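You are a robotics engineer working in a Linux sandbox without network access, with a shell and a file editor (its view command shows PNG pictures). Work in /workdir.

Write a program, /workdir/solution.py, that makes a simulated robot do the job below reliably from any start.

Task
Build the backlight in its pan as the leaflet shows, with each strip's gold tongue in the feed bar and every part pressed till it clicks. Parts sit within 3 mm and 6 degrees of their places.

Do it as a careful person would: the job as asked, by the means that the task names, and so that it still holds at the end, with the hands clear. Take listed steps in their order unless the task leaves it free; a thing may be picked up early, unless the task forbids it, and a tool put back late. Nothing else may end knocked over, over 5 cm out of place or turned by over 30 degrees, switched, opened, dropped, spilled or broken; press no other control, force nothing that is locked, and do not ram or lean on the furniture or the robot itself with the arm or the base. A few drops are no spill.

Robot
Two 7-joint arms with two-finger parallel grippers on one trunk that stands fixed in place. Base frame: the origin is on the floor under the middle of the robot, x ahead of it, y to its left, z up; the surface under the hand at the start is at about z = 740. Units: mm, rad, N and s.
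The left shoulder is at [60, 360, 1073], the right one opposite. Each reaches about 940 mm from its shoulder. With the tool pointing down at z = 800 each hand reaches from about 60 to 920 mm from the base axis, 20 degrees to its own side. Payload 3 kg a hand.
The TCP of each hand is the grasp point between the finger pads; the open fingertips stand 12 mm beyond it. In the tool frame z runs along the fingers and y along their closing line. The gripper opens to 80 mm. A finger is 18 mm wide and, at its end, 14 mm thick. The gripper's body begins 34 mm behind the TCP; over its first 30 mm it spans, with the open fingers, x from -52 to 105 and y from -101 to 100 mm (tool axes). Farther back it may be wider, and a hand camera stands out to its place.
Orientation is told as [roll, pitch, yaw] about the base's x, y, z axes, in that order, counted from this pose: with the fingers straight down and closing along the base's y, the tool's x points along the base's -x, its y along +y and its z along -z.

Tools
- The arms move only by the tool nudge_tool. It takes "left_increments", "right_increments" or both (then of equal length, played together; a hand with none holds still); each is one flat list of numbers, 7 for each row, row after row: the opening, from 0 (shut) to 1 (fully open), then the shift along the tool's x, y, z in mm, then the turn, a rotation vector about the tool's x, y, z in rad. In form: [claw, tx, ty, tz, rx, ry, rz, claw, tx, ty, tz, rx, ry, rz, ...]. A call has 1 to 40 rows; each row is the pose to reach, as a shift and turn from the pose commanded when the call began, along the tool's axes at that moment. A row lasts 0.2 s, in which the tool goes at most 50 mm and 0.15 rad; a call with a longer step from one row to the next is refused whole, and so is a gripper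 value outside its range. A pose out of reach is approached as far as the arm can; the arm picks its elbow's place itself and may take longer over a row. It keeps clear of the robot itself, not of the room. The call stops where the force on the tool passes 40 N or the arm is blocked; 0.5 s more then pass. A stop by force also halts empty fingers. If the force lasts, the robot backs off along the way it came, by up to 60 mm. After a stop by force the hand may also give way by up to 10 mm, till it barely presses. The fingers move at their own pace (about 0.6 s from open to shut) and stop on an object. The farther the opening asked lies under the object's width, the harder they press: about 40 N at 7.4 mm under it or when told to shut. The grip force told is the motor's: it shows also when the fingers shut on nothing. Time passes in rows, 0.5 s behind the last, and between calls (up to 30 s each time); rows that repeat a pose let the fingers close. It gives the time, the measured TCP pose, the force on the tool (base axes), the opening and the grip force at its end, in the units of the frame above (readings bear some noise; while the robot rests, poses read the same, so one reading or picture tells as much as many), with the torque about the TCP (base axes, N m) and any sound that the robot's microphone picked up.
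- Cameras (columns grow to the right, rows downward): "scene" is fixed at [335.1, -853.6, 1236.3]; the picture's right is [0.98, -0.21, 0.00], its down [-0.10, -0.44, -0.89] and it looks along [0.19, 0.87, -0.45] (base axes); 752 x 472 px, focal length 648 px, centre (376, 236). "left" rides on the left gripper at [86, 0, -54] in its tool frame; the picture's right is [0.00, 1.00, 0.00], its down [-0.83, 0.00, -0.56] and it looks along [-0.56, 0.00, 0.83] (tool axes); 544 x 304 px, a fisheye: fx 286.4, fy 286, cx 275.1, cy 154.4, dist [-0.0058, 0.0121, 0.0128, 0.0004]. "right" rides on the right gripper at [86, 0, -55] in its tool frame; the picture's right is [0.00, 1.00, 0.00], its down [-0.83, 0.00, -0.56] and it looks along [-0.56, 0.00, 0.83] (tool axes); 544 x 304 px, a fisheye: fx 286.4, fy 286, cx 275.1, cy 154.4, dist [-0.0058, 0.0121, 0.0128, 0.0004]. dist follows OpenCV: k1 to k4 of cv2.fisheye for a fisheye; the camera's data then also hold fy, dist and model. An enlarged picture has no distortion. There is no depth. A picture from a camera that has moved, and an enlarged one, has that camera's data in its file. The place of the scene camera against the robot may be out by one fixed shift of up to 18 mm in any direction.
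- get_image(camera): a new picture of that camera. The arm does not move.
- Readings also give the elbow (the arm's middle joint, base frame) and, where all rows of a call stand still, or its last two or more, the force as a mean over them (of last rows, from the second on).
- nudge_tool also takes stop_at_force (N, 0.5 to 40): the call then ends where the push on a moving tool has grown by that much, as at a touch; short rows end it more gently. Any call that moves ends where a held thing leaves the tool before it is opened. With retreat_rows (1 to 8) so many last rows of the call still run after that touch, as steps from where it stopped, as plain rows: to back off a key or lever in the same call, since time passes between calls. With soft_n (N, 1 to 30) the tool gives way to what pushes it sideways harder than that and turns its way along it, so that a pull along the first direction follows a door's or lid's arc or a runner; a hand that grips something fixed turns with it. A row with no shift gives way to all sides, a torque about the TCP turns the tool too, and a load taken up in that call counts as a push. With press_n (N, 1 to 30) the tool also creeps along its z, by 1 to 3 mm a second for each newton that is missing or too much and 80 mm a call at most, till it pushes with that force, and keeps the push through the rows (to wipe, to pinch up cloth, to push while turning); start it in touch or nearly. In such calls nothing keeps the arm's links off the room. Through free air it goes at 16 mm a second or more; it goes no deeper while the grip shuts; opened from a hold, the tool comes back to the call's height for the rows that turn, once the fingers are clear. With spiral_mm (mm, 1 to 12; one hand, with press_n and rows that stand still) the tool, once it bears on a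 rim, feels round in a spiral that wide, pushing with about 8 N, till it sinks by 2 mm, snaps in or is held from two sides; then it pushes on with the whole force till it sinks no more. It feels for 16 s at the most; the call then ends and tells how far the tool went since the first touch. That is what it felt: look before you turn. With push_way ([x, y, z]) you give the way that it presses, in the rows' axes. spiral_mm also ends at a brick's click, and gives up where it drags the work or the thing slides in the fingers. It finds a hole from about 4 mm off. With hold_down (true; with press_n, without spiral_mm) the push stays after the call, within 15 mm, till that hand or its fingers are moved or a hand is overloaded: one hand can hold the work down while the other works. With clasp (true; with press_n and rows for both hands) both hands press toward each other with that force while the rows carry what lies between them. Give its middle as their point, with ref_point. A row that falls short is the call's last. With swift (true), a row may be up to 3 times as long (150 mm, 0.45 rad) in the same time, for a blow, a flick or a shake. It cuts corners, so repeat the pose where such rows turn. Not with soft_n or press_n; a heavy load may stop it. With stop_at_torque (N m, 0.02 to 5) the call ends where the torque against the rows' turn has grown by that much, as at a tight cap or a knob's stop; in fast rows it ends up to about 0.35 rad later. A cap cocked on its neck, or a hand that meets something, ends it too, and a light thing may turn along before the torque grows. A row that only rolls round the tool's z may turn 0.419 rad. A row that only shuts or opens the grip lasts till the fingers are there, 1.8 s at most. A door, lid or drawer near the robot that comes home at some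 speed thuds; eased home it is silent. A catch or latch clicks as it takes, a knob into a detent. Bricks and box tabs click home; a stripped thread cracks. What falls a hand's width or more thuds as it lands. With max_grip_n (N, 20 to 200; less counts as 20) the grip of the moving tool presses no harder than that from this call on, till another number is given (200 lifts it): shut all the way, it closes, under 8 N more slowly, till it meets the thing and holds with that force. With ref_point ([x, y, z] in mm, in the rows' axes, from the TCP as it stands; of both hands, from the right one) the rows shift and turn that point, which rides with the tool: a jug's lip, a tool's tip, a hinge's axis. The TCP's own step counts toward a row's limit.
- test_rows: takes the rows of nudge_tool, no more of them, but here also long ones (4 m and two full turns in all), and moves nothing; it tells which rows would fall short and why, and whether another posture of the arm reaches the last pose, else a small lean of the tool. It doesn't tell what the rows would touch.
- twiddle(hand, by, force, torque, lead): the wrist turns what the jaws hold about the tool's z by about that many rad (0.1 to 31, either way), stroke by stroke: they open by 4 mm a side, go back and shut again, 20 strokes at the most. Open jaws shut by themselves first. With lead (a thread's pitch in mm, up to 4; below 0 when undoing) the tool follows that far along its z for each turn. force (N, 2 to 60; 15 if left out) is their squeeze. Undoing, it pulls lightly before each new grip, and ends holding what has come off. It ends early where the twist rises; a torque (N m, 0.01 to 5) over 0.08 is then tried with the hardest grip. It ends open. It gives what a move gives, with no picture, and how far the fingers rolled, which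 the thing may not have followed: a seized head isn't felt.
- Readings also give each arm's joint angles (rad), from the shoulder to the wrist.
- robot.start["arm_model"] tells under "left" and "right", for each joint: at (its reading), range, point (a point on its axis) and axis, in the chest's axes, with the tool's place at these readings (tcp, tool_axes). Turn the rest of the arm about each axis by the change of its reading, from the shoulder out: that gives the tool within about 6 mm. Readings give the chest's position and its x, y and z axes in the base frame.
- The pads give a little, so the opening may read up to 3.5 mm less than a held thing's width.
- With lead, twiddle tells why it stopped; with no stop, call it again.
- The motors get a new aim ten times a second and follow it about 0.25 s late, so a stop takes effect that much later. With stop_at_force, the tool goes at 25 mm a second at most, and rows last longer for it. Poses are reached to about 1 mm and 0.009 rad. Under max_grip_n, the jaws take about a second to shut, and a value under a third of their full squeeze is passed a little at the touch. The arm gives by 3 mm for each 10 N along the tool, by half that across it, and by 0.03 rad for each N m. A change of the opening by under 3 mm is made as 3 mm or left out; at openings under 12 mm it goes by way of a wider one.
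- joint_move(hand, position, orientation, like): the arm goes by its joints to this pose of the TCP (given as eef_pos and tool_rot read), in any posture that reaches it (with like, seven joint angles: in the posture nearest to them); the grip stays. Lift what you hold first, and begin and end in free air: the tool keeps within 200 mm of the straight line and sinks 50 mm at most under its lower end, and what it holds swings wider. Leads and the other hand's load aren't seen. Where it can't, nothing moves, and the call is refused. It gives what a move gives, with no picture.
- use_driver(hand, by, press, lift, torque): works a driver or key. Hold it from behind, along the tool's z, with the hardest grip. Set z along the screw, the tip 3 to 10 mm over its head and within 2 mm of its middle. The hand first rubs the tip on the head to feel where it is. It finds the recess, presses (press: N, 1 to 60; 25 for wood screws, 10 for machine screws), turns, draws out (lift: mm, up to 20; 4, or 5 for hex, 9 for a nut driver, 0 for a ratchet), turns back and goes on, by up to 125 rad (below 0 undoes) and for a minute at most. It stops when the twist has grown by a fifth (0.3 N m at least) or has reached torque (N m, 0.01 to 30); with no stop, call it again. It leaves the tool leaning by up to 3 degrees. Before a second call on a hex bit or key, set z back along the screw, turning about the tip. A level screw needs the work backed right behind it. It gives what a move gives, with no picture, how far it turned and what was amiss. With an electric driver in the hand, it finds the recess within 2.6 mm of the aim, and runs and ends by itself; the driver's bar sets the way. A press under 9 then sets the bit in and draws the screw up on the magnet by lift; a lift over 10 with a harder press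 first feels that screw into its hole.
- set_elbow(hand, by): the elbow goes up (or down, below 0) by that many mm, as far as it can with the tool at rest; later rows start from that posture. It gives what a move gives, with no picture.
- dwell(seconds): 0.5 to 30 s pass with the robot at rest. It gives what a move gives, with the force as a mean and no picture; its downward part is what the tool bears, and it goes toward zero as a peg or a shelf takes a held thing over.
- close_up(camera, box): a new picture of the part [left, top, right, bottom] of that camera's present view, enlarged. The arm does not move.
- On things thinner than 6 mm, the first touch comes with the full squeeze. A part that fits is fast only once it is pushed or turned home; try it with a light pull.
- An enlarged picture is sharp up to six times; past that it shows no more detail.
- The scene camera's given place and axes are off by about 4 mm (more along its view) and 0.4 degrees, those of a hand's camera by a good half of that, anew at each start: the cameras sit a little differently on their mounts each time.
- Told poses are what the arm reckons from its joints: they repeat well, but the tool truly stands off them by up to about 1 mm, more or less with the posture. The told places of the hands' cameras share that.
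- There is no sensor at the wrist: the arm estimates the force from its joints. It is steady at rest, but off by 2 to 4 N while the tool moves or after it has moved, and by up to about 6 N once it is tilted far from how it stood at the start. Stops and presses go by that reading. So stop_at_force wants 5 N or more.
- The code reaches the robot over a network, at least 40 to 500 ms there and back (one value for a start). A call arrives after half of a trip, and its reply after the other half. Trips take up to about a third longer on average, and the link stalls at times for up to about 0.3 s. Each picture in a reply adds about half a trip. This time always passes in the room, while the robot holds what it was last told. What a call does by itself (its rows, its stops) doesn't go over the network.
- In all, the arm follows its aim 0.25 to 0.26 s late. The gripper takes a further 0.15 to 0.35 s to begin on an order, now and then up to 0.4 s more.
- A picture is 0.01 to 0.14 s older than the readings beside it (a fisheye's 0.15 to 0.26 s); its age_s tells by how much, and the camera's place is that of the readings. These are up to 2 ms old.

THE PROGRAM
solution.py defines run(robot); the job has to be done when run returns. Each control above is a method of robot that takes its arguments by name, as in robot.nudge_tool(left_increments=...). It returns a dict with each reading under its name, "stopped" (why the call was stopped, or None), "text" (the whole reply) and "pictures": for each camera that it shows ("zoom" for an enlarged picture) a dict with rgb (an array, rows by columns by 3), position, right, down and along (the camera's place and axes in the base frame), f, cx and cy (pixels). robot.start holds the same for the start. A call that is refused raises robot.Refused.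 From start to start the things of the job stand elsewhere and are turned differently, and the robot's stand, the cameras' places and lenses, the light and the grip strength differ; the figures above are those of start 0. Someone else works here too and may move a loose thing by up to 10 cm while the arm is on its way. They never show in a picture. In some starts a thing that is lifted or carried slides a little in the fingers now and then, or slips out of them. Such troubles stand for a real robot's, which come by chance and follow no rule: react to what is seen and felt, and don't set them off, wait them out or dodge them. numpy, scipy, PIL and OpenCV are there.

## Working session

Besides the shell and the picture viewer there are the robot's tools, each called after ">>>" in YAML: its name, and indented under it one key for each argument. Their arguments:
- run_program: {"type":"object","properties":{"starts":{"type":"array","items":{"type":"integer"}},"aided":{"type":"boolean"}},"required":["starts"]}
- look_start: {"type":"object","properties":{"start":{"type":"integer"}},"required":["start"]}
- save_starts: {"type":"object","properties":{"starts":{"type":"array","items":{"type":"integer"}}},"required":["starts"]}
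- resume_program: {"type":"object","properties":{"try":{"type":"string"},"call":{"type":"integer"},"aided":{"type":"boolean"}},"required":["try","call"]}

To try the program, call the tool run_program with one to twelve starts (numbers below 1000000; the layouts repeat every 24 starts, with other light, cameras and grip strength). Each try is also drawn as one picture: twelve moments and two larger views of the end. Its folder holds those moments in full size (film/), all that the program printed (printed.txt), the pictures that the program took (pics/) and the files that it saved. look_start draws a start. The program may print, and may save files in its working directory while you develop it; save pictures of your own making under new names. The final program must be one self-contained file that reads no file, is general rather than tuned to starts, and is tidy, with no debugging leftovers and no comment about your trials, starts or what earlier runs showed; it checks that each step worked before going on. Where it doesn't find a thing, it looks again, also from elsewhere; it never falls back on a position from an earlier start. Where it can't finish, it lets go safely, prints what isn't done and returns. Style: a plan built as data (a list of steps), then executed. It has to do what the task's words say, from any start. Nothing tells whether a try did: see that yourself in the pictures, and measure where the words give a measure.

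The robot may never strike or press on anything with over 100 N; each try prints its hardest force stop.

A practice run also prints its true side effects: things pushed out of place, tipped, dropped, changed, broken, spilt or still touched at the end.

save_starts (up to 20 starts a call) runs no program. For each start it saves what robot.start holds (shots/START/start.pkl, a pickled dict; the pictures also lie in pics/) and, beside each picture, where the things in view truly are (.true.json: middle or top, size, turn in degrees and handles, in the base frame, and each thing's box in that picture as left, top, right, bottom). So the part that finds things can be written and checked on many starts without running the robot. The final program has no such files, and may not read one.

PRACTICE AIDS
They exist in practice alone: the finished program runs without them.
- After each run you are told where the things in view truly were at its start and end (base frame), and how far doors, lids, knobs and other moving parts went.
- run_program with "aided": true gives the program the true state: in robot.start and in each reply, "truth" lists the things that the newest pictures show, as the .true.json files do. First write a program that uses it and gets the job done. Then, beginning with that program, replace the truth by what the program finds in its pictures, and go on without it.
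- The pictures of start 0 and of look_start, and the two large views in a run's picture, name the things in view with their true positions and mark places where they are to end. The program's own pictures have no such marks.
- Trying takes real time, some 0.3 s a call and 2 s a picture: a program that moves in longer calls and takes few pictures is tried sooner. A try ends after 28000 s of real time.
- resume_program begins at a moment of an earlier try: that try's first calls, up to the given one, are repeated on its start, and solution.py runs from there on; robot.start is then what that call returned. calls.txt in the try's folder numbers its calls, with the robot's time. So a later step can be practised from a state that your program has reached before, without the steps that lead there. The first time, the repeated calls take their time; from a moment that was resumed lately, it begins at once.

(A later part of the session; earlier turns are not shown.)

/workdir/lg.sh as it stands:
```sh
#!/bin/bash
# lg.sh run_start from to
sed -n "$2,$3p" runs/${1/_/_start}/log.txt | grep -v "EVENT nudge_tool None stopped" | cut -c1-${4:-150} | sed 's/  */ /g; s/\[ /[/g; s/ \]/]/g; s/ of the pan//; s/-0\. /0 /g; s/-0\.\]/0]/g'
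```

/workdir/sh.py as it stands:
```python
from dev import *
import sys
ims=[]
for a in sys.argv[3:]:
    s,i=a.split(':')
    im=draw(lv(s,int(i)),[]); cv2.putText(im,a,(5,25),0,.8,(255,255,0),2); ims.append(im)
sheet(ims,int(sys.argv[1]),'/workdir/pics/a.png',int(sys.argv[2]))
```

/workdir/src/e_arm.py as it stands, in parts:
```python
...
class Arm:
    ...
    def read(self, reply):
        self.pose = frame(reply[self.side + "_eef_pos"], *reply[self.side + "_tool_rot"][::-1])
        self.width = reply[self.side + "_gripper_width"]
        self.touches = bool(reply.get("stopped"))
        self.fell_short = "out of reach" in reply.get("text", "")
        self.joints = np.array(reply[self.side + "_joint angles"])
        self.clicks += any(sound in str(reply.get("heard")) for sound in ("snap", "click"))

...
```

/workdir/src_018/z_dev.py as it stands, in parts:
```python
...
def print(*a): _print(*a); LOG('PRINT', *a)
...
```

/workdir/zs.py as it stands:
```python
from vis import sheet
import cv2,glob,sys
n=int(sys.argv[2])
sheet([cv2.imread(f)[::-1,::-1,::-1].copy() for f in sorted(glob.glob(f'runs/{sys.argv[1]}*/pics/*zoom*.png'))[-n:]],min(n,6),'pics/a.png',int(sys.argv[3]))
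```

>>> resume_program:
  try: "022_start2"
  call: 526

```text
start 2: the program ran to its end; ended at 1084 s after 1 calls; force stops 0; side effects: bl pin4 is still touched; picture: runs/025_start2/film.png
truly, at the start (base frame, mm): green feed bar middle [319.0, 40.0, 769.0], turned 0.0 degrees; short light strip middle [489.0, 104.0, 768.0], turned 0.0 degrees; short light strip middle [489.0, 150.0, 768.0], turned -180.0 degrees; short light strip middle [489.0, 196.0, 768.0], turned 0.0 degrees; short light strip middle [489.0, -284.0, 768.0], turned -180.0 degrees; white support pin middle [288.0, -9.0, 763.0], turned -94.0 degrees; white support pin middle [359.0, -244.0, 763.0], turned -108.0 degrees; white support pin middle [375.0, -360.0, 763.0], turned 87.0 degrees; white support pin middle [350.0, -144.0, 763.0], turned 156.0 degrees; white support pin middle [266.0, -224.0, 746.0], turned 88.0 degrees; black end rail middle [487.0, -332.0, 758.0], turned -90.0 degrees; black end rail middle [565.0, -369.0, 758.0], turned 94.0 degrees; backlight leaflet middle [732.0, -90.0, 885.0], turned -90.0 degrees; backlight pan middle [485.0, -90.0, 765.0], turned -90.0 degrees; screen care caddy middle [502.0, 335.0, 755.0], turned -90.0 degrees; green job board middle [557.0, -90.0, 752.0], turned -90.0 degrees
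truly, at the end (base frame, mm): green feed bar middle [319.0, 40.0, 769.0], turned 0.0 degrees; short light strip middle [489.0, 104.0, 768.0], turned 0.0 degrees; short light strip middle [489.0, 150.0, 768.0], turned -180.0 degrees; short light strip middle [489.0, 196.0, 768.0], turned 0.0 degrees; short light strip middle [489.0, -284.0, 768.0], turned -180.0 degrees; white support pin middle [533.0, -15.0, 768.0], turned -79.0 degrees; white support pin middle [437.0, -15.0, 768.0], turned -129.0 degrees; white support pin middle [533.0, -175.0, 768.0], turned 73.0 degrees; white support pin middle [485.0, -95.0, 768.0], turned 128.0 degrees; white support pin middle [321.0, -127.0, 800.0], turned -94.0 degrees; black end rail middle [487.0, -332.0, 758.0], turned -90.0 degrees; black end rail middle [565.0, -369.0, 758.0], turned 94.0 degrees; backlight pan middle [485.0, -90.0, 765.0], turned -90.0 degrees; green job board middle [557.0, -90.0, 752.0], turned -90.0 degrees; red screen brush middle [318.0, 322.0, 785.0], turned -90.0 degrees; grey replacement remote middle [387.0, 555.0, 749.0], turned 2.0 degrees
t: 1083.1 | left_eef_pos: [341.4, 481.2, 1046.4] | left_tool_rot: [-0.003, 0.0, -0.004] | left_ft_force: [-0.4, 0.7, -1.2] | left_ft_torque: [-0.06, 0.02, 0.17] | left_gripper_width: 16.0 | left_finger_force: 0.0 | left_joint angles: [-0.421, -0.766, 0.012, 2.817, 0.012, 1.093, -0.421] | left_elbow: [-85.9, 293.9, 1357.9] | right_eef_pos: [315.6, -123.4, 807.4] | right_tool_rot: [-0.002, -0.417, -0.51] | right_ft_force: [1.7, -2.5, -1.0] | right_ft_torque: [0.2, 0.03, 0.12] | right_gripper_width: 12.0 | right_finger_force: 29.1 | right_joint angles: [2.585, 1.007, -1.169, 2.765, 1.395, 0.539, 0.642] | right_elbow: [-141.3, -145.0, 1214.9] | right joints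 allow a turn about the tool's z of: [1.396, -5.934] | chest position: [-0.0, 0.0, 1073.0] | chest axes: [[1.0, 0.0, 0.0], [0.0, 1.0, -0.0001], [0.0, 0.0001, 1.0]] | stops so far: 1, the hardest at 40 N
```

```bash
cd /workdir; ./lg.sh 022_8 77 84 150; grep -l "left the tool" runs/0[12]*/log.txt; for f in $(grep -l "left the tool" runs/0[12]*/log.txt); do grep -B4 "EVENT.*left the tool" $f | grep -E "option|gripped|EVENT" | cut -c1-130 | sed "s|^|${f:5:12} |; s/  */ /g"; done; echo; grep -h -A3 "option.* 0.[78]5\] \[" runs/0[12]*/log.txt | grep gripped | awk '{print $4}' | sort | uniq -c | tr '\n' ' '
```

```text
[v64 c269] gripped 11.6 [-0.1 0.69 0 -2. 2. -0.01]
[v66 c285] pin [-145.59 -250.36 6.5] [0 1. 0.] 0.82
[v66 c285] option 11.98 right [-9.56 14.47] [-145.61 -247.58 16.06 1.58 0.75] [-169.79 -35.18 22.49 0. -0.42]
[v67 c288] pre [1.09 -0.17 0.36 0 0. 0] 0.93
[v67 c293] at [-0.09 0.21 0.08 3.69 -1. 0.33]
[v67 c294] gripped 11.9 [-0.07 0.34 -0.07 0. 0. 0]
[v67 c296] PRINT support pin at (-48, 75): the right arm was stopped in row 11 (right hand): the held thing left the tool; the commanded po
runs/014_start9/log.txt
runs/015_start8/log.txt
runs/018_start99/log.txt
runs/019_start9/log.txt
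runs/020_start135/log.txt
runs/020_start142/log.txt
runs/022_start2/log.txt
runs/022_start8/log.txt
014_start9/l [v17 c52] option 2.54 left [-13.12 286.31 21.2 0. -0. ] [72. 16. 20.7 -1.57 -0. ]
014_start9/l [v18 c58] gripped 14.7 [0.34 0.05 0.36 0.05 2.45 1.36]
014_start9/l [v18 c60] EVENT nudge_tool None stopped in row 7 (left hand): the held thing left the tool; the commanded pose is now the measured
014_start9/l [v33 c112] option 1.64 left [-14.22 201. 21.2 0.18 -0. ] [24. 16. 20.7 -1.57 -0. ]
014_start9/l [v34 c118] gripped 14.7 [ 0.08 0.27 -0.86 1.03 1.96 -3.57]
014_start9/l [v34 c120] EVENT nudge_tool None stopped in row 8 (left hand): the held thing left the tool; the commanded pose is now the measure
015_start8/l [v21 c62] option 1.19 right [ 22.13 240.18 21.57 0. 0. ] [72. 16. 20.7 1.57 -0. ]
015_start8/l [v22 c68] gripped 14.9 [ 0.42 -0.08 -0.27 0.18 1.69 -6.24]
015_start8/l [v22 c70] EVENT nudge_tool None stopped in row 7 (right hand): the held thing left the tool; the commanded pose is now the measure
018_start99/ [v23 c103] option 3.42 right [-27. 5.2] [ -23.07 -194.91 17.53 -0. -0. ] [ 24. -29. 16.7 1.57 -0. ]
018_start99/ [v24 c117] gripped 14.8 [-0.1 -0.14 -0. -0. 2. 1.01]
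018_start99/ [v24 c119] EVENT nudge_tool None stopped in row 7 (right hand): the held thing left the tool; the commanded pose is now the measur
019_start9/l [v19 c56] gripped 17.1 [ 0.94 0.44 0.02 -0. -0. -0. ]
019_start9/l [v19 c66] EVENT nudge_tool None stopped in row 22 (right hand): the held thing left the tool; the commanded pose is now the measur
020_start135 [v23 c99] option 3.29 left [27. 5.2] [-23.4 285.88 17.46 0. 0. ] [24. 25. 16.7 -1.57 -0. ]
020_start135 [v24 c107] gripped 14.8 [-0. 0.57 0. -0. 0. -0. ]
020_start135 [v24 c109] EVENT nudge_tool None stopped in row 11 (left hand): the held thing left the tool; the commanded pose is now the measur
020_start142 [v23 c97] option 3.59 left [27. 5.2] [ 30.28 239.12 17.14 3.14 -0. ] [24. 25. 16.7 -1.57 -0. ]
020_start142 [v24 c112] gripped 14.8 [-0. 0.18 0.1 9. 2. 1. ]
020_start142 [v24 c114] EVENT nudge_tool None stopped in row 8 (left hand): the held thing left the tool; the commanded pose is now the measure
022_start2/l [v122 c510] option 12.14 right [-9.56 14.47] [-145.31 -247.19 16.06 1.57 0.75] [-169.31 -32.92 22.3 -0.52 -0.42]
022_start2/l [v123 c524] gripped 12.0 [-0.21 0.56 0.08 7.58 -4.96 3.7 ]
022_start2/l [v123 c526] EVENT nudge_tool None stopped in row 22 (right hand): the held thing left the tool; the commanded pose is now the meas
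022_start8/l [v66 c285] option 11.98 right [-9.56 14.47] [-145.61 -247.58 16.06 1.58 0.75] [-169.79 -35.18 22.49 0. -0.42]
022_start8/l [v67 c294] gripped 11.9 [-0.07 0.34 -0.07 0. 0. -0. ]
022_start8/l [v67 c296] EVENT nudge_tool None stopped in row 11 (right hand): the held thing left the tool; the commanded pose is now the measu

      1 11.7      26 11.8      15 11.9      26 12.0      11 12.1      10 12.2 
```

```bash
cd /workdir; export OMP_NUM_THREADS=1 OPENBLAS_NUM_THREADS=1; python3 sh.py 4 330 022_2:100 022_2:101 022_2:102 022_2:103 022_1:89 022_1:90 022_1:103 022_12:70; sed -n 150,263p src/d_find.py
```

```text
            if share > 0.45:
                pose, share = in_all_views(pose)
                yield pose, share - 0.15 * (kind is RAIL and in_pan(place))  # shadows in the pan look like rails


def find_long_parts(kind, count, pan, views, known, taken):
    """Up to `count` parts of a kind, either way up, the best match first; clear ones are masked out of the views."""
    def shows_face(pose):
        chosen = best_views(views, apply(pose, kind.bulk), 3)
        return kind.face is None or fit([kind.face], pose, chosen, (1, 1, 1, 0, 0, 0), (1.5, 0.8))[1] > 0.5

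    def sightings():
        for pose, share in sight_long_parts(kind, pan, views, known):
            yield pose, share * shows_face(pose)
        for pose, share in sight_long_parts(kind.back, pan, views, []) if kind.back else ():
            yield pose @ OVERTURN, 0.9 * share * (not shows_face(pose))

    found = []
    for pose, share in sightings() if count else ():
        bulk = apply(inv(pan) @ pose, kind.bulk)
        if share < 0.55 or bulk[:, 2].min() > (32 if in_pan(bulk).any() else 22):
            continue
        found.append((pose, share))
        if share > 0.82:
            for view in views:
                view.hide(pose, kind.solids)
            if sum(share > 0.82 for _, share in found) == count:
                break
    DEBUG(kind.name, pan, found)
    return apart([Part(kind, pose) for pose, _ in best_first(found)], taken)[:count]


def mat_level(pan, height, step):
    return level(pan, (TABLE_EDGE - 20, MAT_X[1] + 90), (MAT_Y[0] - 30, MAT_Y[1] + 30), height, step)


def blobs(views, grid, feature, least, count):
    """Places of a 1.5 mm grid where a spot of a pin's size stands out, with how much it does."""
    values = chart(views, grid, feature)
    smooth = ndimage.gaussian_filter(values, 1)
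    around = [ndimage.shift(smooth, (9.5 * np.cos(a), 9.5 * np.sin(a)), order=0, mode="nearest") for a in ROUND[::2]]
    scores = ndimage.gaussian_filter(values, 2.2) - np.sort(around, 0)[-2]
    summits = (scores == ndimage.maximum_filter(scores, 11)) & (scores > least)
    return best_first(zip(grid[summits], scores[summits]))[:count]


def find_pins(pan, views):
    """Likely places of pins, the likeliest first; each is taken to stand until it is seen from near."""
    found = [blob for height in (12, 5, 6 - MAT_THICKNESS)
             for blob in blobs(views, mat_level(pan, height, 1.5)[:-60], paleness, 0.1, 25)]
    DEBUG("pin", pan, [(frame(p), s) for p, s in found])
    return [Part(PIN, frame(place) @ inv(PIN_MIDDLE)) for place, _ in best_first(found)]


def is_upright(pose):
    return pose[2, 2] > 0.95


def read_pin(pan, place, views):
    """How a pin stands or lies, from near views of which the first looks straight down on it."""
    def trial(middle, tilt, spread):
        guess = middle @ frame(pitch=tilt) @ inv(PIN_MIDDLE)
        pose, _ = fit(PIN.shape, guess, views, spread, (5, 4, 3, 2, 1), middle)
        return pose, np.mean([fit(PIN.shape, pose, [view], (1, 1, 1, 0, 0, 0), (1, 0.6))[1] for view in views])

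    near = blobs(views[:1], level(frame(place), (-24, 24), (-24, 24), 0, 1.5), paleness, 0.05, 3)
    if not near:
        return None
    place = apply(inv(pan), min(near, key=lambda blob: norm(blob[0] - place) - 30 * blob[1])[0])
    floor = pan @ frame((*place[:2], ground(place)))
    fits = [trial(raised(floor, height) @ PIN_MIDDLE, 0, (3, 3, 1, 0, 0, 0)) for height in (0, HOLDER_TOP - STEM)]
    if best_first(fits)[0][1] < 0.85:
        fits += [trial(floor @ frame((0, 0, height), yaw), tilt, (3, 3, 0, 0, 0, 0.3))
                 for tilt, height in PIN_RESTS for yaw in ROUND[::2]]
    if best_first(fits)[0][1] < 0.75:
        fits += [trial(floor @ frame((0, 0, height), yaw), tilt, (3, 3, 4, 0, 0.2, 0.3))
                 for tilt in (1.2, 2) for height in (9, 16) for yaw in ROUND[::3]]
    DEBUG("read_pin", pan, fits)
    pose, share = best_first(fits)[0]
    x, y, z = pose[:3, 2]
    LOG("  pin", apply(inv(pan), (pose @ PIN_MIDDLE)[:3, 3]), pose[:3, 2], share)
    if share < 0.6:
        return None
    return frame(pose[:3, 3]) if is_upright(pose) else frame(pose[:3, 3], np.arctan2(y, x), np.arccos(z))


def find_holders(pan, views):
    """The poses, in the pan's frame, of the black cups that hold a pin upright."""
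    guesses = [frame(place - (0, 0, 6)) for place, _ in blobs(views, mat_level(pan, 6, 1.5)[:90], blackness, 0.3, 8)]
    fits = [fit(HOLDER_SHAPE, guess, best_views(views, apply(guess, HOLDER_BODY)), (3, 3, 0.3, 0, 0, 0))
            for guess in guesses]
    DEBUG("holder", pan, fits)
    return [inv(pan) @ pose for pose, share in fits if share > 0.5]


def find_clutter(pan, views):
    """Points that fill the coloured things beside the mat: slim ones count as tall, wide ones as low."""
    grid = level(pan, (TABLE_EDGE, 200), (-440, 440), 5 - MAT_THICKNESS, 6)
    beside = abs(apply(inv(pan), grid)[..., 1]) > MAT_Y[1] + 6
    charts = [view.chart(grid) for view in views]
    coloured = np.all([(saturation(colours) > 0.2) | ~seen for colours, seen in charts], 0)
    labels, count = ndimage.label(coloured & beside & np.any([seen for _, seen in charts], 0))
    feet = [grid[labels == label] for label in range(1, count + 1)]
    return np.vstack([np.zeros((0, 3))] + [foot + (0, 0, z) for foot in feet if len(foot) > 2
                                           for z in (np.arange(15, 110, 15) if len(foot) < 90 else (35,))])


def finger_gain(view):
    """The colour balance that makes the white fingers and black pads of the open hand grey."""
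    colours, _ = view.chart(apply(view.hand_pose, np.stack(
        [block((-9, -9), sorted((s * 42, s * 52)), (-8, 4), 1) for s in (1, -1)])))
    return colours.mean() / colours.mean((0, 1))
```

View /workdir/pics/a.png

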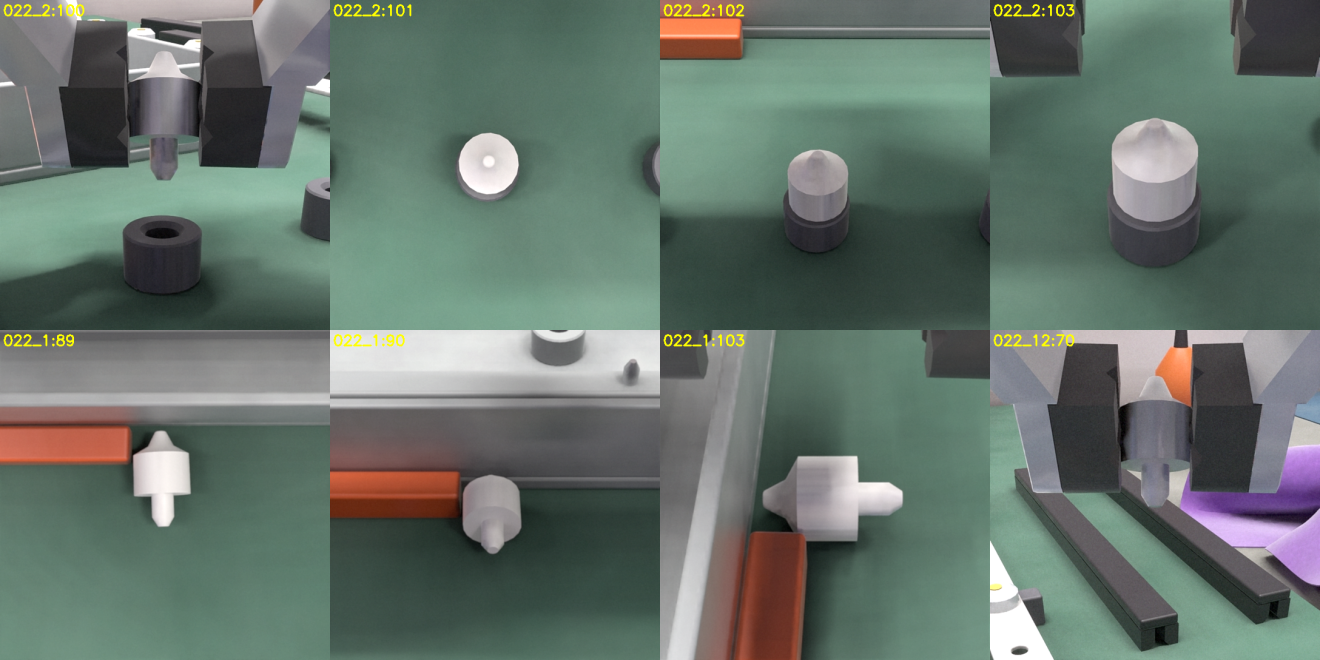

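```bash
cd /workdir; cat > st2.py <<'E'
import glob,re,numpy as np,sys
num=lambda s:[float(x) for x in re.findall(r'-?\d+\.?\d*(?:e-?\d+)?',s)]
R=[]
for f in sorted(sum([glob.glob(f'runs/{r}_*/log.txt') for r in sys.argv[1:]],[])):
    cur=None
    for l in open(f):
        w=l.split()
        if len(w)<3: continue
        n=num(l.split(']',1)[1])
        if w[2]=='option':
            cur=[n[3],n[4],n[5]-n[2]] if abs(n[2]-21)<1 and abs(n[7])<.01 else None
        elif cur and w[2]=='pre' and len(cur)==3: cur+=n[:3]
        elif cur and w[2]=='gripped' and len(cur)==6: cur+=[n[0],n[3]]
        elif cur and w[2]=='hold' and len(cur)==8: cur+=[n[2]]
        elif cur and w[2]=='down' and len(cur)==9: cur+=[n[0]]; R.append(cur); cur=None
R=np.array(R); np.set_printoptions(precision=2,suppress=True)
h=(abs(R[:,0]+166)<5)&(abs((R[:,1]+35+23)%46-23)<4)&(R[:,1]<-20)
print('x y z prex prey prez width gz hold down')
for m in (h,~h): print(m.sum()); print(R[m].mean(0),R[m].std(0),R[m].min(0),R[m].max(0),sep='\n')
E
python3 st2.py 018 020 022; grep -h "survey" runs/02[02]*/log.txt | awk '{print $NF}' | sort | uniq -c; grep survey runs/022_start12/log.txt | head -3 | cut -c1-300
```

```text
x y z prex prey prez width gz hold down
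35
[-165.52 -131.1     2.83    0.05   -0.01   -0.31   11.96    0.05    0.67
    1.01]
[ 0.82 77.24  0.42  0.4   0.19  0.26  0.17  0.19  1.35  0.83]
[-167.05 -220.47    1.7    -0.87   -0.46   -1.07   11.5    -0.9    -6.04
   -0.29]
[-163.8   -34.95    3.59    0.53    0.6     0.02   12.2     0.3     2.18
    4.59]
124
[-158.8   -88.95   -0.17    0.09   -0.08   -0.21   11.87   -0.02    0.87
    1.59]
[ 31.13 123.2    0.43   0.48   0.45   0.26   0.19   0.21   0.66   1.52]
[-201.42 -296.28   -1.22   -1.     -2.18   -1.09   11.3    -1.1    -2.75
   -0.24]
[-65.5  253.39   3.     1.57   1.09   0.62  12.2    0.3    2.42  10.  ]
      1 4
     88 5
[v19 c42] survey trip(4,-194,12) trip(4,194,12) trip(4,240,12) trip(4,286,12)  bar(-166,130,12) rail(2,-288,0) rail(2,-242,0)  pin(-128,20,0)  pin(-157,-8,0)  pin(-128,-115,0)  pin(-153,-178,0)  pin(-189,-20,0) 5
[v42 c126] survey trip(4,-194,12) trip(4,240,13) trip(4,194,13) trip(4,286,13)  bar(-166,130,12) rail(2,-242,0) rail(2,-288,0)  pin(-123,-64,0)  pin(-144,-58,-7)  pin(-170,29,0)  pin(-153,-178,0)  pin(-189,-19,0) 5
[v80 c341] survey trip(4,-194,12) trip(4,194,12) trip(4,240,12) trip(4,286,12)  bar(-166,130,12) rail(1,-242,0) rail(2,-288,0)  pin(-147,-252,0)  pin(-145,-58,0) 5
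```

```bash
cd /workdir; sed -n '206,220p' runs/022_start18/calls.txt | tr '\n' ';'; cat > solution.py <<'E'
def run(robot):
    def go(w, rows, **k):
        r = robot.nudge_tool(right_increments=[x for row in rows for x in [w/80,*row]], **k); print(w, r['right_eef_pos'], r['right_gripper_width'], r['right_finger_force'], r['right_ft_force'], r.get('heard'), r['stopped'])
    def pic(): robot.close_up(camera='right', box=[215,184,335,304])
    s=robot.start; print(s['right_eef_pos'], s['right_tool_rot'], s['right_gripper_width'], s['right_ft_force'], s['stopped'])
    pic()
E
```

```text
206 386.7 s nudge_tool;207 388.5 s nudge_tool;208 390.4 s nudge_tool;209 395.5 s nudge_tool;210 397.2 s nudge_tool;211 398.4 s nudge_tool;212 399.7 s nudge_tool;213 400.9 s nudge_tool;214 402.2 s nudge_tool;215 403.9 s nudge_tool;216 405.3 s nudge_tool;217 406.8 s nudge_tool;218 411.9 s nudge_tool;219 414.5 s nudge_tool;220 414.6 s close_up;
```

>>> resume_program:
  try: "022_start18"
  call: 213

```text
start 18: the program ran to its end; ended at 401 s after 1 calls; force stops 0; side effects: bl pin3 is still touched; picture: runs/026_start18/film.png
truly, at the start (base frame, mm): green feed bar middle [319.0, 140.0, 769.0], turned 0.0 degrees; short light strip middle [489.0, 204.0, 768.0], turned 0.0 degrees; short light strip middle [489.0, 250.0, 768.0], turned 180.0 degrees; short light strip middle [489.0, 296.0, 768.0], turned 0.0 degrees; short light strip middle [489.0, -184.0, 768.0], turned 180.0 degrees; white support pin middle [319.0, 7.0, 763.0], turned -4.0 degrees; white support pin middle [342.0, -103.0, 763.0], turned -137.0 degrees; white support pin middle [319.0, -249.0, 763.0], turned 68.0 degrees; white support pin middle [371.0, -253.0, 763.0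], turned -162.0 degrees; white support pin middle [304.0, -75.0, 763.0], turned 130.0 degrees; black end rail middle [487.0, -232.0, 758.0], turned -90.0 degrees; black end rail middle [487.0, -278.0, 758.0], turned -90.0 degrees; backlight leaflet middle [732.0, 10.0, 885.0], turned -90.0 degrees; green polish jar middle [322.0, 362.0, 769.0], turned -90.0 degrees; screen care caddy middle [502.0, 435.0, 755.0], turned -90.0 degrees; red screen brush middle [318.0, 422.0, 785.0], turned -90.0 degrees
truly, at the end (base frame, mm): green feed bar middle [319.0, 140.0, 769.0], turned 0.0 degrees; short light strip middle [489.0, 204.0, 768.0], turned 0.0 degrees; short light strip middle [489.0, 250.0, 768.0], turned 180.0 degrees; short light strip middle [489.0, 296.0, 768.0], turned 0.0 degrees; short light strip middle [489.0, -184.0, 768.0], turned 180.0 degrees; white support pin middle [533.0, 85.0, 768.0], turned -48.0 degrees; white support pin middle [357.0, -119.0, 759.0], turned -92.0 degrees; white support pin middle [318.0, -252.0, 759.0], turned 27.0 degrees; white support pin middle [311.0, -211.0, 776.0], turned -44.0 degrees; white support pin middle [533.0, -75.0, 768.0], turned 115.0 degrees; black end rail middle [487.0, -232.0, 758.0], turned -90.0 degrees; black end rail middle [487.0, -278.0, 758.0], turned -90.0 degrees; blue screen spray middle [322.0, -340.0, 795.0], turned -90.0 degrees; yellow swab tube middle [318.0, -398.0, 780.0], turned -90.0 degrees; purple screen cloth middle [463.0, -400.0, 759.0], its own corners [[395.0, -309.0, 759.0], [468.0, -392.0, 741.0], [516.0, -446.0, 741.0], [491.0, -297.0, 740.0]], 24% lying open; red screen brush middle [318.0, 422.0, 785.0], turned -90.0 degrees
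[305.3, -211.1, 780.6] [-0.005, 0.005, -3.14] 20.2 [-1.1, 0.2, -0.1] None
```

```bash
cd /workdir; python3 zs.py 026 1 400
```

```text
(no output)
```

View /workdir/pics/a.png

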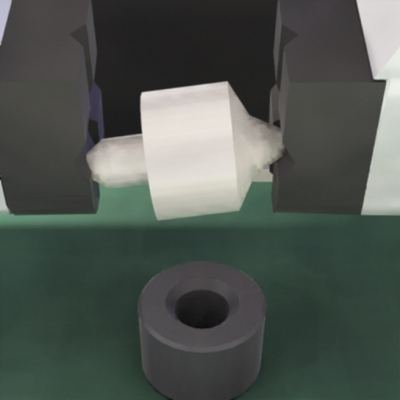

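```bash
cd /workdir; cat > solution.py <<'E'
def run(robot):
    def go(w, n=3, **k):
        r = robot.nudge_tool(right_increments=[w/80,0,0,0,0,0,0]*n, **k); print(w, k, r['t'], r['right_gripper_width'], r['right_finger_force'], r.get('heard'), r['stopped'])
    for k in range(3):
        go(0, max_grip_n=20); go(0); go(21.6)
    for k in range(3):
        go(0, max_grip_n=200); go(21.6)
E
```

```text
(no output)
```

>>> resume_program:
  try: "022_start12"
  call: 404

```text
start 12: the program ran to its end; ended at 857 s after 15 calls; force stops 0; side effects: none; picture: runs/027_start12/film.png
truly, at the start (base frame, mm): green feed bar middle [369.0, 140.0, 769.0], turned 0.0 degrees; short light strip middle [539.0, 204.0, 768.0], turned 0.0 degrees; short light strip middle [539.0, 250.0, 768.0], turned 180.0 degrees; short light strip middle [539.0, 296.0, 768.0], turned 0.0 degrees; short light strip middle [539.0, -184.0, 768.0], turned 180.0 degrees; white support pin middle [406.0, -104.0, 763.0], turned 84.0 degrees; white support pin middle [382.0, -168.0, 763.0], turned -114.0 degrees; white support pin middle [342.0, -10.0, 763.0], turned 113.0 degrees; white support pin middle [406.0, 30.0, 763.0], turned 9.0 degrees; white support pin middle [377.0, 2.0, 763.0], turned 17.0 degrees; black end rail middle [537.0, -232.0, 758.0], turned -90.0 degrees; black end rail middle [537.0, -278.0, 758.0], turned -90.0 degrees; blue screen spray middle [372.0, -340.0, 795.0], turned -90.0 degrees; backlight pan middle [535.0, 10.0, 765.0], turned -90.0 degrees; green polish jar middle [372.0, 362.0, 769.0], turned -90.0 degrees; purple screen cloth middle [513.0, -400.0, 759.0], its own corners [[445.0, -309.0, 759.0], [518.0, -392.0,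 741.0], [566.0, -446.0, 741.0], [541.0, -297.0, 740.0]], 24% lying open
truly, at the end (base frame, mm): green feed bar middle [369.0, 140.0, 769.0], turned 0.0 degrees; short light strip middle [539.0, 204.0, 768.0], turned 0.0 degrees; short light strip middle [539.0, 250.0, 768.0], turned 180.0 degrees; short light strip middle [539.0, 296.0, 768.0], turned 0.0 degrees; short light strip middle [539.0, -184.0, 768.0], turned 180.0 degrees; white support pin middle [391.0, -46.0, 758.0], turned -6.0 degrees; white support pin middle [583.0, -75.0, 768.0], turned -84.0 degrees; white support pin middle [583.0, 85.0, 768.0], turned 115.0 degrees; white support pin middle [487.0, 85.0, 768.0], turned 170.0 degrees; white support pin middle [535.0, 5.0, 768.0], turned 25.0 degrees; black end rail middle [537.0, -232.0, 758.0], turned -90.0 degrees; black end rail middle [537.0, -278.0, 758.0], turned -90.0 degrees; backlight pan middle [535.0, 10.0, 765.0], turned -90.0 degrees; green job board middle [607.0, 10.0, 752.0], turned -90.0 degrees; red screen brush middle [368.0, 422.0, 785.0], turned -90.0 degrees; blue screen spray middle [372.0, -340.0, 795.0], turned -90.0 degrees
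0 {'max_grip_n': 20} 832.9 13.5 18.6 None None
0 {} 834.3 13.5 19.3 None None
21.6 {} 836.1 21.6 0.1 None None
0 {'max_grip_n': 20} 838.1 13.5 18.1 None None
0 {} 839.5 13.5 18.4 None None
21.6 {} 841.3 21.6 0.0 None None
0 {'max_grip_n': 20} 843.3 13.5 18.7 None None
0 {} 844.7 13.5 18.3 None None
21.6 {} 846.5 21.6 0.0 None None
0 {'max_grip_n': 200} 848.3 14.1 38.0 None None
21.6 {} 849.9 22.2 0.0 None None
0 {'max_grip_n': 200} 851.8 14.1 38.0 None None
21.6 {} 853.6 22.2 0.1 None None
0 {'max_grip_n': 200} 855.4 14.1 38.3 None None
21.6 {} 857.2 22.2 0.1 None None
```

```bash
cd /workdir; cat > st3.py <<'E'
import glob,re,numpy as np,sys
num=lambda s:[float(x) for x in re.findall(r'-?\d+\.?\d*(?:e-?\d+)?',s)]
R=[]
for f in sorted(sum([glob.glob(f'runs/{r}_*/log.txt') for r in sys.argv[1:]],[])):
    cur=None; pin=False
    for l in open(f):
        w=l.split()
        if len(w)<3: continue
        if l.rstrip().endswith('of the pan'): pin='pin' in l
        n=num(l.split(']',1)[1])
        if w[2]=='option':
            cur=[n[0],f[5:-8].replace('start',''),w[4][0],n[6],n[7],''] if pin and n[2]<19 else None
            if cur: R.append(cur)
        elif cur and w[2]=='gripped': cur[5]+='g'
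        elif cur and w[2]=='down': cur[5]+='d'
        elif cur and w[2]=='pin': cur[5]+='U' if n[5]>.9 else 'L'; cur=None
        elif cur and w[2]=='PRINT': cur[5]+='!'+l.split('pan:')[-1][5:30]; cur=None
for tilt in (1,0):
    print('; '.join('%.0f%s %s'%(r[0],r[2],r[5]+(' '+r[1] if r[5] not in('gdU','gL') else '')) for r in sorted(R) if r[5] and (r[4]>.6)==tilt).replace(' gdU','').replace(' gL' if not tilt else '#',''))
E
python3 st3.py 017 018 019 020 022
```

```text
8r gddddddd!support pin does not go i 017_18; 9r; 9r gddL 017_0; 9r gdddddddU 017_13; 9r gdddddU 017_9; 9r gddddd!fallen pin does not stay  017_10; 9r; 9r gddddddd!support pin does not go i 017_21; 9r gddU 017_23; 10r; 10r gdddU 017_9; 10r gdddddU 017_10; 10r gddddddd!support pin does not go i 017_18; 10r; 10r gdL 017_10; 10r gddddd!fallen pin does not stay  017_8; 10r gdddddU 017_8; 10r; 10r gdddddU 017_9; 10r gdddU 017_21; 10r gdddddU 017_3; 10r; 10l; 10r; 10r gdL 017_0; 11r; 11l; 11r gddddddd!support pin does not go i 017_18; 11r !fingers met something on  017_18; 11r; 11l gddddddd!support pin does not go i 017_3; 11r; 11r; 11r gdddddU 017_13; 11r g!right arm does not get to 022_12; 12r; 12r; 12r; 12r gddddddddd!support pin does not go i 020_137; 12r; 12r gdddddU 017_23; 12l; 12r; 12r; 12r; 12r gddddddd!support pin does not go i 017_8; 12r; 12r; 12r g!right arm was stopped in  022_8; 12r; 12r; 12r; 12r; 12r g!right arm was stopped in  022_2; 12l; 12r gdddL 017_8; 12l gd!fallen pin does not stay  018_96; 12r; 12r; 12r; 12r; 12r g!right arm does not get to 018_106; 13r; 13l !fingers met something on  017_18; 13r; 13r; 14r; 14r; 14r gdL 022_11; 15r; 16r; 16r gdddddU 017_18; 17l gdddU 017_2; 18r gdddddU 017_21; 18r; 19r gddddddd!support pin does not go i 017_18; 19l gddddddd!support pin does not go i 017_3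; 20r gdddU 017_8; 23l g!left arm does not get to  022_2; 23l g!left arm does not get to  022_2; 24r; 24r; 27r gdddddU 017_18; 27l gL; 34r gL
9r gd!fallen pin does not stay  017_0; 10r g!right arm was stopped in  017_0; 10r g!right arm was stopped in  017_10; 12r gdL 022_11; 23r; 23r; 24r; 24r; 26l; 26r; 26l; 26r; 26r; 26r; 26l; 26r; 26l; 27l; 27r; 27l; 28r; 28r; 28r; 28r; 28r; 28l !support pin is no longer  017_3; 28r; 28r; 29l; 29r; 29r; 29r; 29r; 29l; 29r; 29r; 29l; 29r; 30r; 30r; 30l; 30r; 30r; 30r; 30r; 30l !support pin is no longer  017_3; 30r; 30r g!support pin is not rightl 017_3; 30r; 30r g 022_18; 30l; 30l !support pin is no longer  017_3; 30r; 30l; 30l; 30r; 31l; 31l; 31r; 31r; 31r; 31r; 31r; 31r g!support pin is not rightl 022_12; 31l; 31r; 32r; 32l; 32r; 32r; 32r; 33l; 33l; 33r; 33r !fingers met something on  017_13; 33r; 34r; 35l; 35l; 35r; 36l; 44r !fingers met something on  017_0; 45r; 47r !fingers met something on  017_13; 47r !fingers met something on  017_13; 49r; 51r; 55r !fingers met something on  017_13; 55r !fingers met something on  017_13; 57r; 60r !support pin is no longer  017_13; 64r !fingers met something on  022_1; 71r !fingers met something on  022_1; 72r !fingers met something on  022_1; 73r !fingers met something on  022_1; 77r !fingers met something on  017_13; 77r !fingers met something on  022_1; 78r !fingers met something on  022_1
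```

```bash
cd /workdir; grep -n "option\|holder\|hold\| pin \[\|down" runs/022_start11/log.txt | sed -n 20,52p | sed 's/  */ /g; s/\[ /[/g' | cut -c1-140
```

```text
55:[v56 c205] option 14.15 right [-9.56 14.47] [-177.16 -244.37 16.06 2.2 0.75] [-169.73 -216.46 22.48 -0.52 -0.42]
59:[v58 c223] hold [0.3 0. 0.28 0. 0. 0. ] 0.93
60:[v58 c223] holder [-0.39 -0.95 0.59] 0.94 0.4
61:[v58 c228] down 3.83 [1.27 0.95 3.61 0.86 -0.21 -0.46] 2
62:[v60 c234] pin [-153.07 -224.97 10.26] [-0.52 0.22 0.83] 0.86
63:[v60 c234] option 11.64 right [-4.05 15.41] [-151.93 -225.46 15.61 -0.4 -0.4 ] [-167.47 -172.5 21.19 -0. -0.2 ]
67:[v62 c251] hold [-0.1 -0. 0.51 0. 0. -0. ] 0.49
68:[v62 c251] holder [-0.09 -0.86 0.44] 0.71 0.4
69:[v62 c254] down 2.79 [0.76 0.36 2.69 -0.53 -0.8 3.77] 2
70:[v64 c260] pin [-169.04 -173.03 17.76] [0.55 -0.02 -0.84] 1.0
71:[v64 c260] option 16.19 right [-9.56 14.47] [-124.6 11.73 16.06 0.01 0.75] [-170.03 -35.32 22.68 -0. -0.42]
75:[v66 c273] hold [-0.63 -0. -0.59 0. -0. 0. ] 0.48
76:[v66 c273] holder [-0.61 0.1 0.24] 0.93 0.4
77:[v66 c278] down 0.72 [0.08 -0.43 0.75 -2.91 -2.21 0.96] 2
78:[v68 c284] pin [-166.04 -35.57 14.79] [0. 0. 1.] 0.99
79:[v68 c284] option 0.34 right [0. 20.5] [-166.04 -35.57 23.59 0. -0. ] [0. -5. 25.3 0. -0. ]
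83:[v70 c294] hold [0. 0.01 1.5 -0. 0. 0. ] 0.84
85:[v70 c297] down 1.11 [0.41 0.04 1.11 -0. -0. -0.38] 2
88:[v70 c304] option 26.05 right [-6.7 16.2] [-130.56 113.54 13.2 0.01 0. ] [-175. -275.5 13.2 -1.57 0. ]
92:[v73 c326] pin [-174.6 -279.04 6.5 ] [-0. 1. 0.] 0.85
93:[v73 c326] option 10.84 right [-9.56 14.47] [-174.61 -276.27 16.06 1.57 0.75] [-169.73 -216.46 22.48 -0.52 -0.42]
97:[v75 c338] hold [-0.08 -0. -0.08 0. -0. 0. ] 0.96
98:[v75 c338] holder [-0.24 -0.38 0.68] 0.94 0.4
99:[v75 c343] down 0.57 [0.51 -0.17 0.39 -4.9 1.79 1.92] 3
100:[v77 c349] pin [-165.97 -219.16 14.81] [0. 0. 1.] 0.99
101:[v77 c349] option 0.7 right [0. 20.5] [-165.97 -219.16 23.61 0. -0. ] [-48. 75. 25.3 0. -0. ]
105:[v79 c361] hold [-0. 0. 0.74 0. -0. -0. ] 0.83
107:[v79 c364] down 1.39 [-0.21 0.31 1.39 0. -2. -0.36] 3
111:[v79 c373] option 56.79 right [-4.78 10.2 ] [-166.44 -176.3 21.63 -0.82 -0. ] [-145.61 -268.85 12.68 -1.57 -0.16]
115:[v82 c398] pin [-145.56 -254.17 6.5 ] [0.27 -0.96 0. ] 0.96
116:[v82 c398] option 23.76 right [-6.7 11.7] [-145.56 -254.17 13.2 1.85 0. ] [-145. -250. 13.2 -1.57 0. ]
120:[v85 c425] pin [-144.08 -249.55 6.5 ] [-0. 1. 0.] 0.87
121:[v85 c425] option 11.85 right [-9.56 14.47] [-144.09 -246.78 16.06 1.57 0.75] [-169.73 -216.46 22.48 -0.52 -0.42]
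```

```bash
cd /workdir; cp -r src src_022; cat ed.py; python3 - <<'E'
import re,glob,numpy as np
exec(open('st2.py').read().replace('sys.argv[1:]',"['018','020','022']").split("print('x y")[0])
print(np.histogram(R[:,9],[-1,1,1.5,2,2.5,3,3.5,4.2,6,20]))
E
sed -n 1,150p src/d_find.py; grep -n "find_holders\|\.holders" *.py | grep -v "^solution\|^base" | cut -c1-120
```

```text
def sub(f,a,b,n=1):
    s=open(f).read(); assert s.count(a)>=1,(f,a); open(f,'w').write(s.replace(a,b) if n==0 else s.replace(a,b,n))
def between(f,a,b,new):
    s=open(f).read(); i=s.index(a); j=s.index(b,i) if b else len(s); open(f,'w').write(s[:i]+new+s[j:])
G,M,V,D,A,B,J,Z=('src/'+n+'.py' for n in 'a_geom b_models c_view d_find e_arm f_bench g_job z_dev'.split())
(array([69, 61, 10,  0,  0,  1,  5, 11,  2]), array([-1. ,  1. ,  1.5,  2. ,  2.5,  3. ,  3.5,  4.2,  6. , 20. ]))
# ---------------------------------------------------------------- finding things

def level(pose, xs, ys, z, step):
    """A grid of points at one height of a frame."""
    x, y = np.meshgrid(np.arange(*xs, step), np.arange(*ys, step), indexing="ij")
    return apply(pose, np.dstack([x, y, np.full(x.shape, z)]))


def chart(views, grid, feature):
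    """A feature of colour over a grid; near and steep views count most."""
    total, weights = 0, 0
    for view in views:
        colours, seen = view.chart(grid)
        rays = view.camera[:3, 3] - grid
        weight = seen * (100 * rays[..., 2] / (rays ** 2).sum(-1)) ** 2 * rays[..., 2] ** 4 / (rays ** 2).sum(-1) ** 2
        total, weights = total + weight * feature(colours), weights + weight
    values = total / np.maximum(weights, 1e-12)
    return np.where(weights > 0, values, np.median(values[weights > 0]) if weights.any() else 0).astype(np.float32)


@functools.cache
def kernel(pattern, turn, step):
    half = int(230 / step)
    x, y = np.mgrid[-half:half + 1, -half:half + 1] * step
    marks = pattern(x * np.cos(turn) + y * np.sin(turn), y * np.cos(turn) - x * np.sin(turn))
    spare = half - abs(np.argwhere(marks) - half).max(0)
    marks = marks[spare[0]:len(marks) - spare[0], spare[1]:len(marks) - spare[1]]
    return np.float32((marks > 0) / (marks > 0).sum() - (marks < 0) / (marks < 0).sum())


def spot(view, grid, feature, pattern, turns, least, count=1):
    """Poses on a grid at which a pattern, positive inside and negative round about, best matches a view."""
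    values = chart([view], grid, feature)
    along = grid[1, 0] - grid[0, 0]
    scores = np.array([cv2.filter2D(values, -1, kernel(pattern, turn, round(norm(along), 2)),
                                    borderType=cv2.BORDER_REPLICATE) for turn in turns])
    poses = []
    while len(poses) < count and scores.max() > least:
        turn, *cell = np.unravel_index(scores.argmax(), scores.shape)
        poses.append(frame(grid[tuple(cell)], np.arctan2(along[1], along[0]) + turns[turn]))
        in_line = (abs(apply(inv(poses[-1]), grid)) < (150, 14, 1)).all(-1)
        scores[(abs(np.sin(turns - turns[turn])) < 0.25)[:, None, None] & in_line] = least
    return poses


def best_views(views, points, count=2):
    """The views that show most of the points, from near and from above."""
    def merit(view):
        ray = view.camera[:3, 3] - points.mean(0)
        return view.shows(view.project(points)).mean() ** 3 * ray[2] ** 2 / norm(ray) ** 3

    ranked = sorted(views, key=merit, reverse=True)
    return [view for view in ranked[:count] if merit(view) >= 0.4 * merit(ranked[0])]


def find_pan(view):
    """The rough pose of the pan: a grey oblong with green mat all round it."""
    def pattern(u, v):
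        return 1 * within(u, v, (-98, 98), (-153, 153)) + within(u, v, (-110, 110), (-165, 165)) \
            - within(u, v, (-135, 135), (-183, 183))

    grid = level(np.eye(4), (250, 950), (-500, 500), MAT_HEIGHT + 13, 4)
    poses = spot(view, grid, greyness, pattern, np.linspace(-0.5, 0.5, 21), 0.45)
    return next((raised(pose, -13) for pose in poses), None)


def find_sockets(view, pan):
    """The pose of the pan from its five sockets, near a rough pose."""
    def pattern(u, v):
        radius = np.min([np.hypot(u - x, v - y) for x, y, _ in SOCKETS], 0)
        return 1 * ((radius > 4) & (radius < 7)) - (radius < 2.8)

    grid = level(pan, (-100, 100), (-130, 130), 12, 0.7)
    poses = spot(view, grid, paleness, pattern, np.linspace(-0.12, 0.12, 21), 0.25)
    return next((raised(pose, -12) for pose in poses), None)


def calibration(views, mount, pan):
    """The camera's pose on the hand and the pan's pose that agree with the pads and sockets as seen."""
    fingers = copy.copy(views[0])
    fingers.rgb = np.max([view.rgb for view in views], 0)
    pads, sockets = pad_shape(fingers.opening), socket_shape(SOCKETS)
    x, _ = adjust(lambda x: [(fingers, inv(mount @ frame(x)), pads)], (3, 3, 3), (6, 4, 2, 1))
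    mount = mount @ frame(x)
    views[1].camera = views[1].hand_pose @ mount
    pan = find_sockets(views[1], pan)
    if pan is None:
        return None

    def sightings(x):
        to_camera = inv(mount @ twist(x[:6]))
        return [(view, to_camera @ inv(view.hand_pose) @ pan @ twist(x[6:]), sockets) for view in views] \
            + [(fingers, to_camera, pads)]

    x, share = adjust(sightings, (2, 2, 2, 0.002, 0.002, 0.002, 3, 3, 3, 0, 0, 0.02), (2.5, 2, 1, 0.6, 0.6))
    LOG("calibrated", x, share, (pan @ twist(x[6:]))[:3, 3])
    return (mount @ twist(x[:6]), pan @ twist(x[6:])) if share > 0.5 else None


def best_first(results):
    return sorted(results, key=lambda result: -result[1])


def best_fit(fits, enough=0.8):
    """The first of the fits that is good enough, or else the best."""
    tried = []
    for pose, share in fits:
        if share > enough:
            return pose, share
        tried.append((pose, share))
    return best_first(tried)[0]


def apart(parts, taken):
    """Those of the parts, taken in turn, that are not just further sightings of another."""
    kept = []
    for part in parts:
        gaps = [cKDTree(other.bulk[:, :2]).query(part.bulk[:, :2])[0] for other in taken + kept
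                if part.kind in (other.kind, PIN)]
        if all(np.median(gap) > 5 for gap in gaps):
            kept.append(part)
    return kept


def sight_long_parts(kind, pan, views, known):
    """Yields poses of bars, strips or rails with their shares, first near the known poses and then anywhere."""
    def in_one_view(view, guess):
        sight = facing(guess[:3, 3], view.camera[:3, 3])
        pose, _ = fit(kind.shape, guess, [view], (5, 5, 12, 0.015, 0.015, 0.015), (10, 7, 5, 3), sight)
        return fit(kind.shape, pose, [view], (3, 3, 4, 0.06, 0.08, 0.02), (4, 2.5, 1))

    def in_all_views(pose):
        chosen = best_views(views, apply(pose, kind.bulk), 3)
        pose, share = fit(kind.shape, pose, chosen, (2, 2, 3, 0.08, 0.03, 0.01), (3, 2, 1.5, 0.8))
        if pose[2, 3] > pan[2, 3] + 2.5:
            return pose, share
        return fit(kind.shape, frame((*pose[:2, 3], pan[2, 3]), angles(pose)[0]), chosen, (2, 2, 0, 0, 0, 0.01))

    for pose, share in map(in_all_views, known):
        yield pose, share + 0.08
    top, middle = kind.shape[0].solids[0][:, 2].max(), kind.solids[0][:, 0].mean()
    starts = [frame((middle + x, 0, -top), yaw, roll=roll) @ frame((-middle, 0, 0))
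              for roll in (0, 0.55, -0.55) for x in (0, 15, -15) for yaw in ((0,) if PI in kind.turns else (0, PI))]
    guesses = [(rank, view, guess) for view in views for rank, guess in enumerate(
        spot(view, mat_level(pan, 16, 2), kind.feature, kind.pattern, np.arange(60) * PI / 60, 0.2, 5))]
    for _, view, guess in sorted(guesses, key=lambda entry: entry[0]):
        place = apply(inv(pan), guess[:3, 3])
        if MAT_X[0] < place[0] < MAT_X[1] - 20 and view.shows(view.project(apply(guess, kind.bulk))).mean() > 0.5:
            pose, share = best_fit(in_one_view(view, guess @ start) for start in starts)
            if share > 0.45:
t13.py:5:    vs=[lv(run,i) for i in range(10,20)]; H=[inv(vs[0].pan)@h for h in find_holders(vs[0].pan,vs)]
t6.py:8:  L+=apart(find_pins(pan,V),L); find_holders(pan,V)
```

```bash
cd /workdir; for r in 018 020 022; do python3 - <<E
exec(open('st2.py').read().replace('sys.argv[1:]',"['$r']").split("print('x y")[0])
print(np.histogram(R[:,9],[-1,1,1.5,2,2.5,3,3.5,4.2,6,20])[0])
E
done; cat stats.py | head -30; python3 stats.py 020
```

```text
[ 8 24  6  0  0  1  5  8  2]
[34 20  4  0  0  0  0  1  0]
[27 17  0  0  0  0  0  2  0]
import re,sys,glob,numpy as np,collections
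np.set_printoptions(precision=2,suppress=True,linewidth=200)
D=collections.defaultdict(list)
for f in sorted(f for a in sys.argv[1:] for f in glob.glob(f'runs/{a}*/log.txt')):
    k=None; first=False
    for l in open(f):
        m=re.match(r'\[(v\d+) c\d+\] +(\w+) (.*)',l)
        if not m: continue
        if l.rstrip().endswith('of the pan'): k=m[3].split()[0]
        if m[2] in('pre','hold','down','press','gripped'):
            v=[float(x) for x in re.findall(r'-?\d+\.?\d*',m[3])]
            if m[2]=='gripped': first=True
            if m[2] in('hold','down') and not first: continue
            if m[2]=='down': first=False
            D[k,m[2]].append(v)
            if m[2]=='hold' and (abs(v[0])>2 or abs(v[2])>1.5 or abs(v[4])>25 or v[6]<.45): print(f[5:-8],k,' '.join(l.split()))
for key,v in sorted(D.items(),key=lambda r:r[0][::-1]):
    v=np.array(v); c={'pre':[0,1,2,6],'hold':[0,2,4,6],'down':[0],'press':[0,1],'gripped':[0]}[key[1]]; v=v[:,c]
    print(*key,len(v),v.mean(0),v.std(0),v.min(0)[-1],v.max(0)[-1])
020_start121 pin [v52 c255] hold [-0. 0.01 1.69 -0. 0. -0. ] 0.81
020_start121 pin [v56 c305] hold [ 0.01 0.01 1.74 0. 0. -0. ] 0.64
020_start124 strip [v39 c173] hold [ 2.81 0.04 -1.96 -0. -13.47 0.27] 0.65
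020_start126 pin [v52 c238] hold [-0. -0.01 2.42 -0. -0. 0. ] 0.43
020_start126 pin [v58 c317] hold [-0. -0. 1.7 0. 0. 0. ] 0.9
020_start126 pin [v60 c344] hold [ 0.01 0.02 -2.75 0. 0. -0. ] 0.34
020_start127 pin [v58 c325] hold [-0. 0. 1.81 0. -0. 0. ] 0.51
020_start132 pin [v54 c261] hold [-0. -0. 1.88 -0. -0. -0. ] 0.84
020_start132 rail [v62 c369] hold [ 0.03 -0.18 2.76 0.66 36.35 4.02] 0.89
020_start137 pin [v52 c251] hold [-0.01 -0. 2.02 0. 0. 0. ] 0.62
020_start137 pin [v54 c276] hold [ 0. -0. 1.66 0. 0. -0. ] 0.94
020_start140 pin [v58 c322] hold [-0.01 -0.01 2.39 0. -0. 0. ] 0.84
bar down 12 [4.86] [0.5] 3.88 5.59
pin down 64 [1.17] [1.55] -0.24 12.49
rail down 28 [1.35] [1.76] -0.2 6.87
strip down 48 [3.33] [0.89] 2.16 6.39
bar gripped 15 [16.97] [0.14] 16.8 17.2
pin gripped 67 [11.9] [0.34] 11.3 14.2
rail gripped 28 [13.22] [0.11] 13.0 13.4
strip gripped 58 [14.77] [0.13] 14.4 15.2
bar hold 12 [ 0.29 -0.03 -1.27  0.7 ] [0.46 0.43 4.52 0.04] 0.64 0.77
pin hold 64 [0.01 0.86 0.   0.82] [0.07 0.77 0.   0.15] 0.34 1.0
rail hold 28 [-0.04  0.55  4.41  0.88] [0.51 0.56 8.38 0.06] 0.7 0.99
strip hold 48 [ 0.08  0.09 -0.67  0.94] [0.44 0.49 4.54 0.09] 0.49 1.0
bar pre 15 [-0.17 -0.03 -0.22  0.93] [0.4  0.34 0.27 0.03] 0.88 0.98
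pin pre 68 [ 0.3  -0.03 -0.34  0.97] [0.36 0.37 0.25 0.12] 0.0 1.0
rail pre 29 [ 0.22 -0.21 -0.16  0.91] [0.47 0.76 0.36 0.16] 0.09 0.99
strip pre 65 [ 0.01 -0.13  0.01  0.83] [0.5  0.5  0.53 0.18] 0.25 1.0
bar press 12 [24.    0.24] [0.   0.18] -0.16 0.47
pin press 67 [24.7  -0.11] [2.13 0.46] -0.87 1.39
rail press 26 [24.   -0.39] [0.   1.27] -1.62 3.98
strip press 49 [24.12  0.59] [0.85 0.26] 0.09 1.19
```

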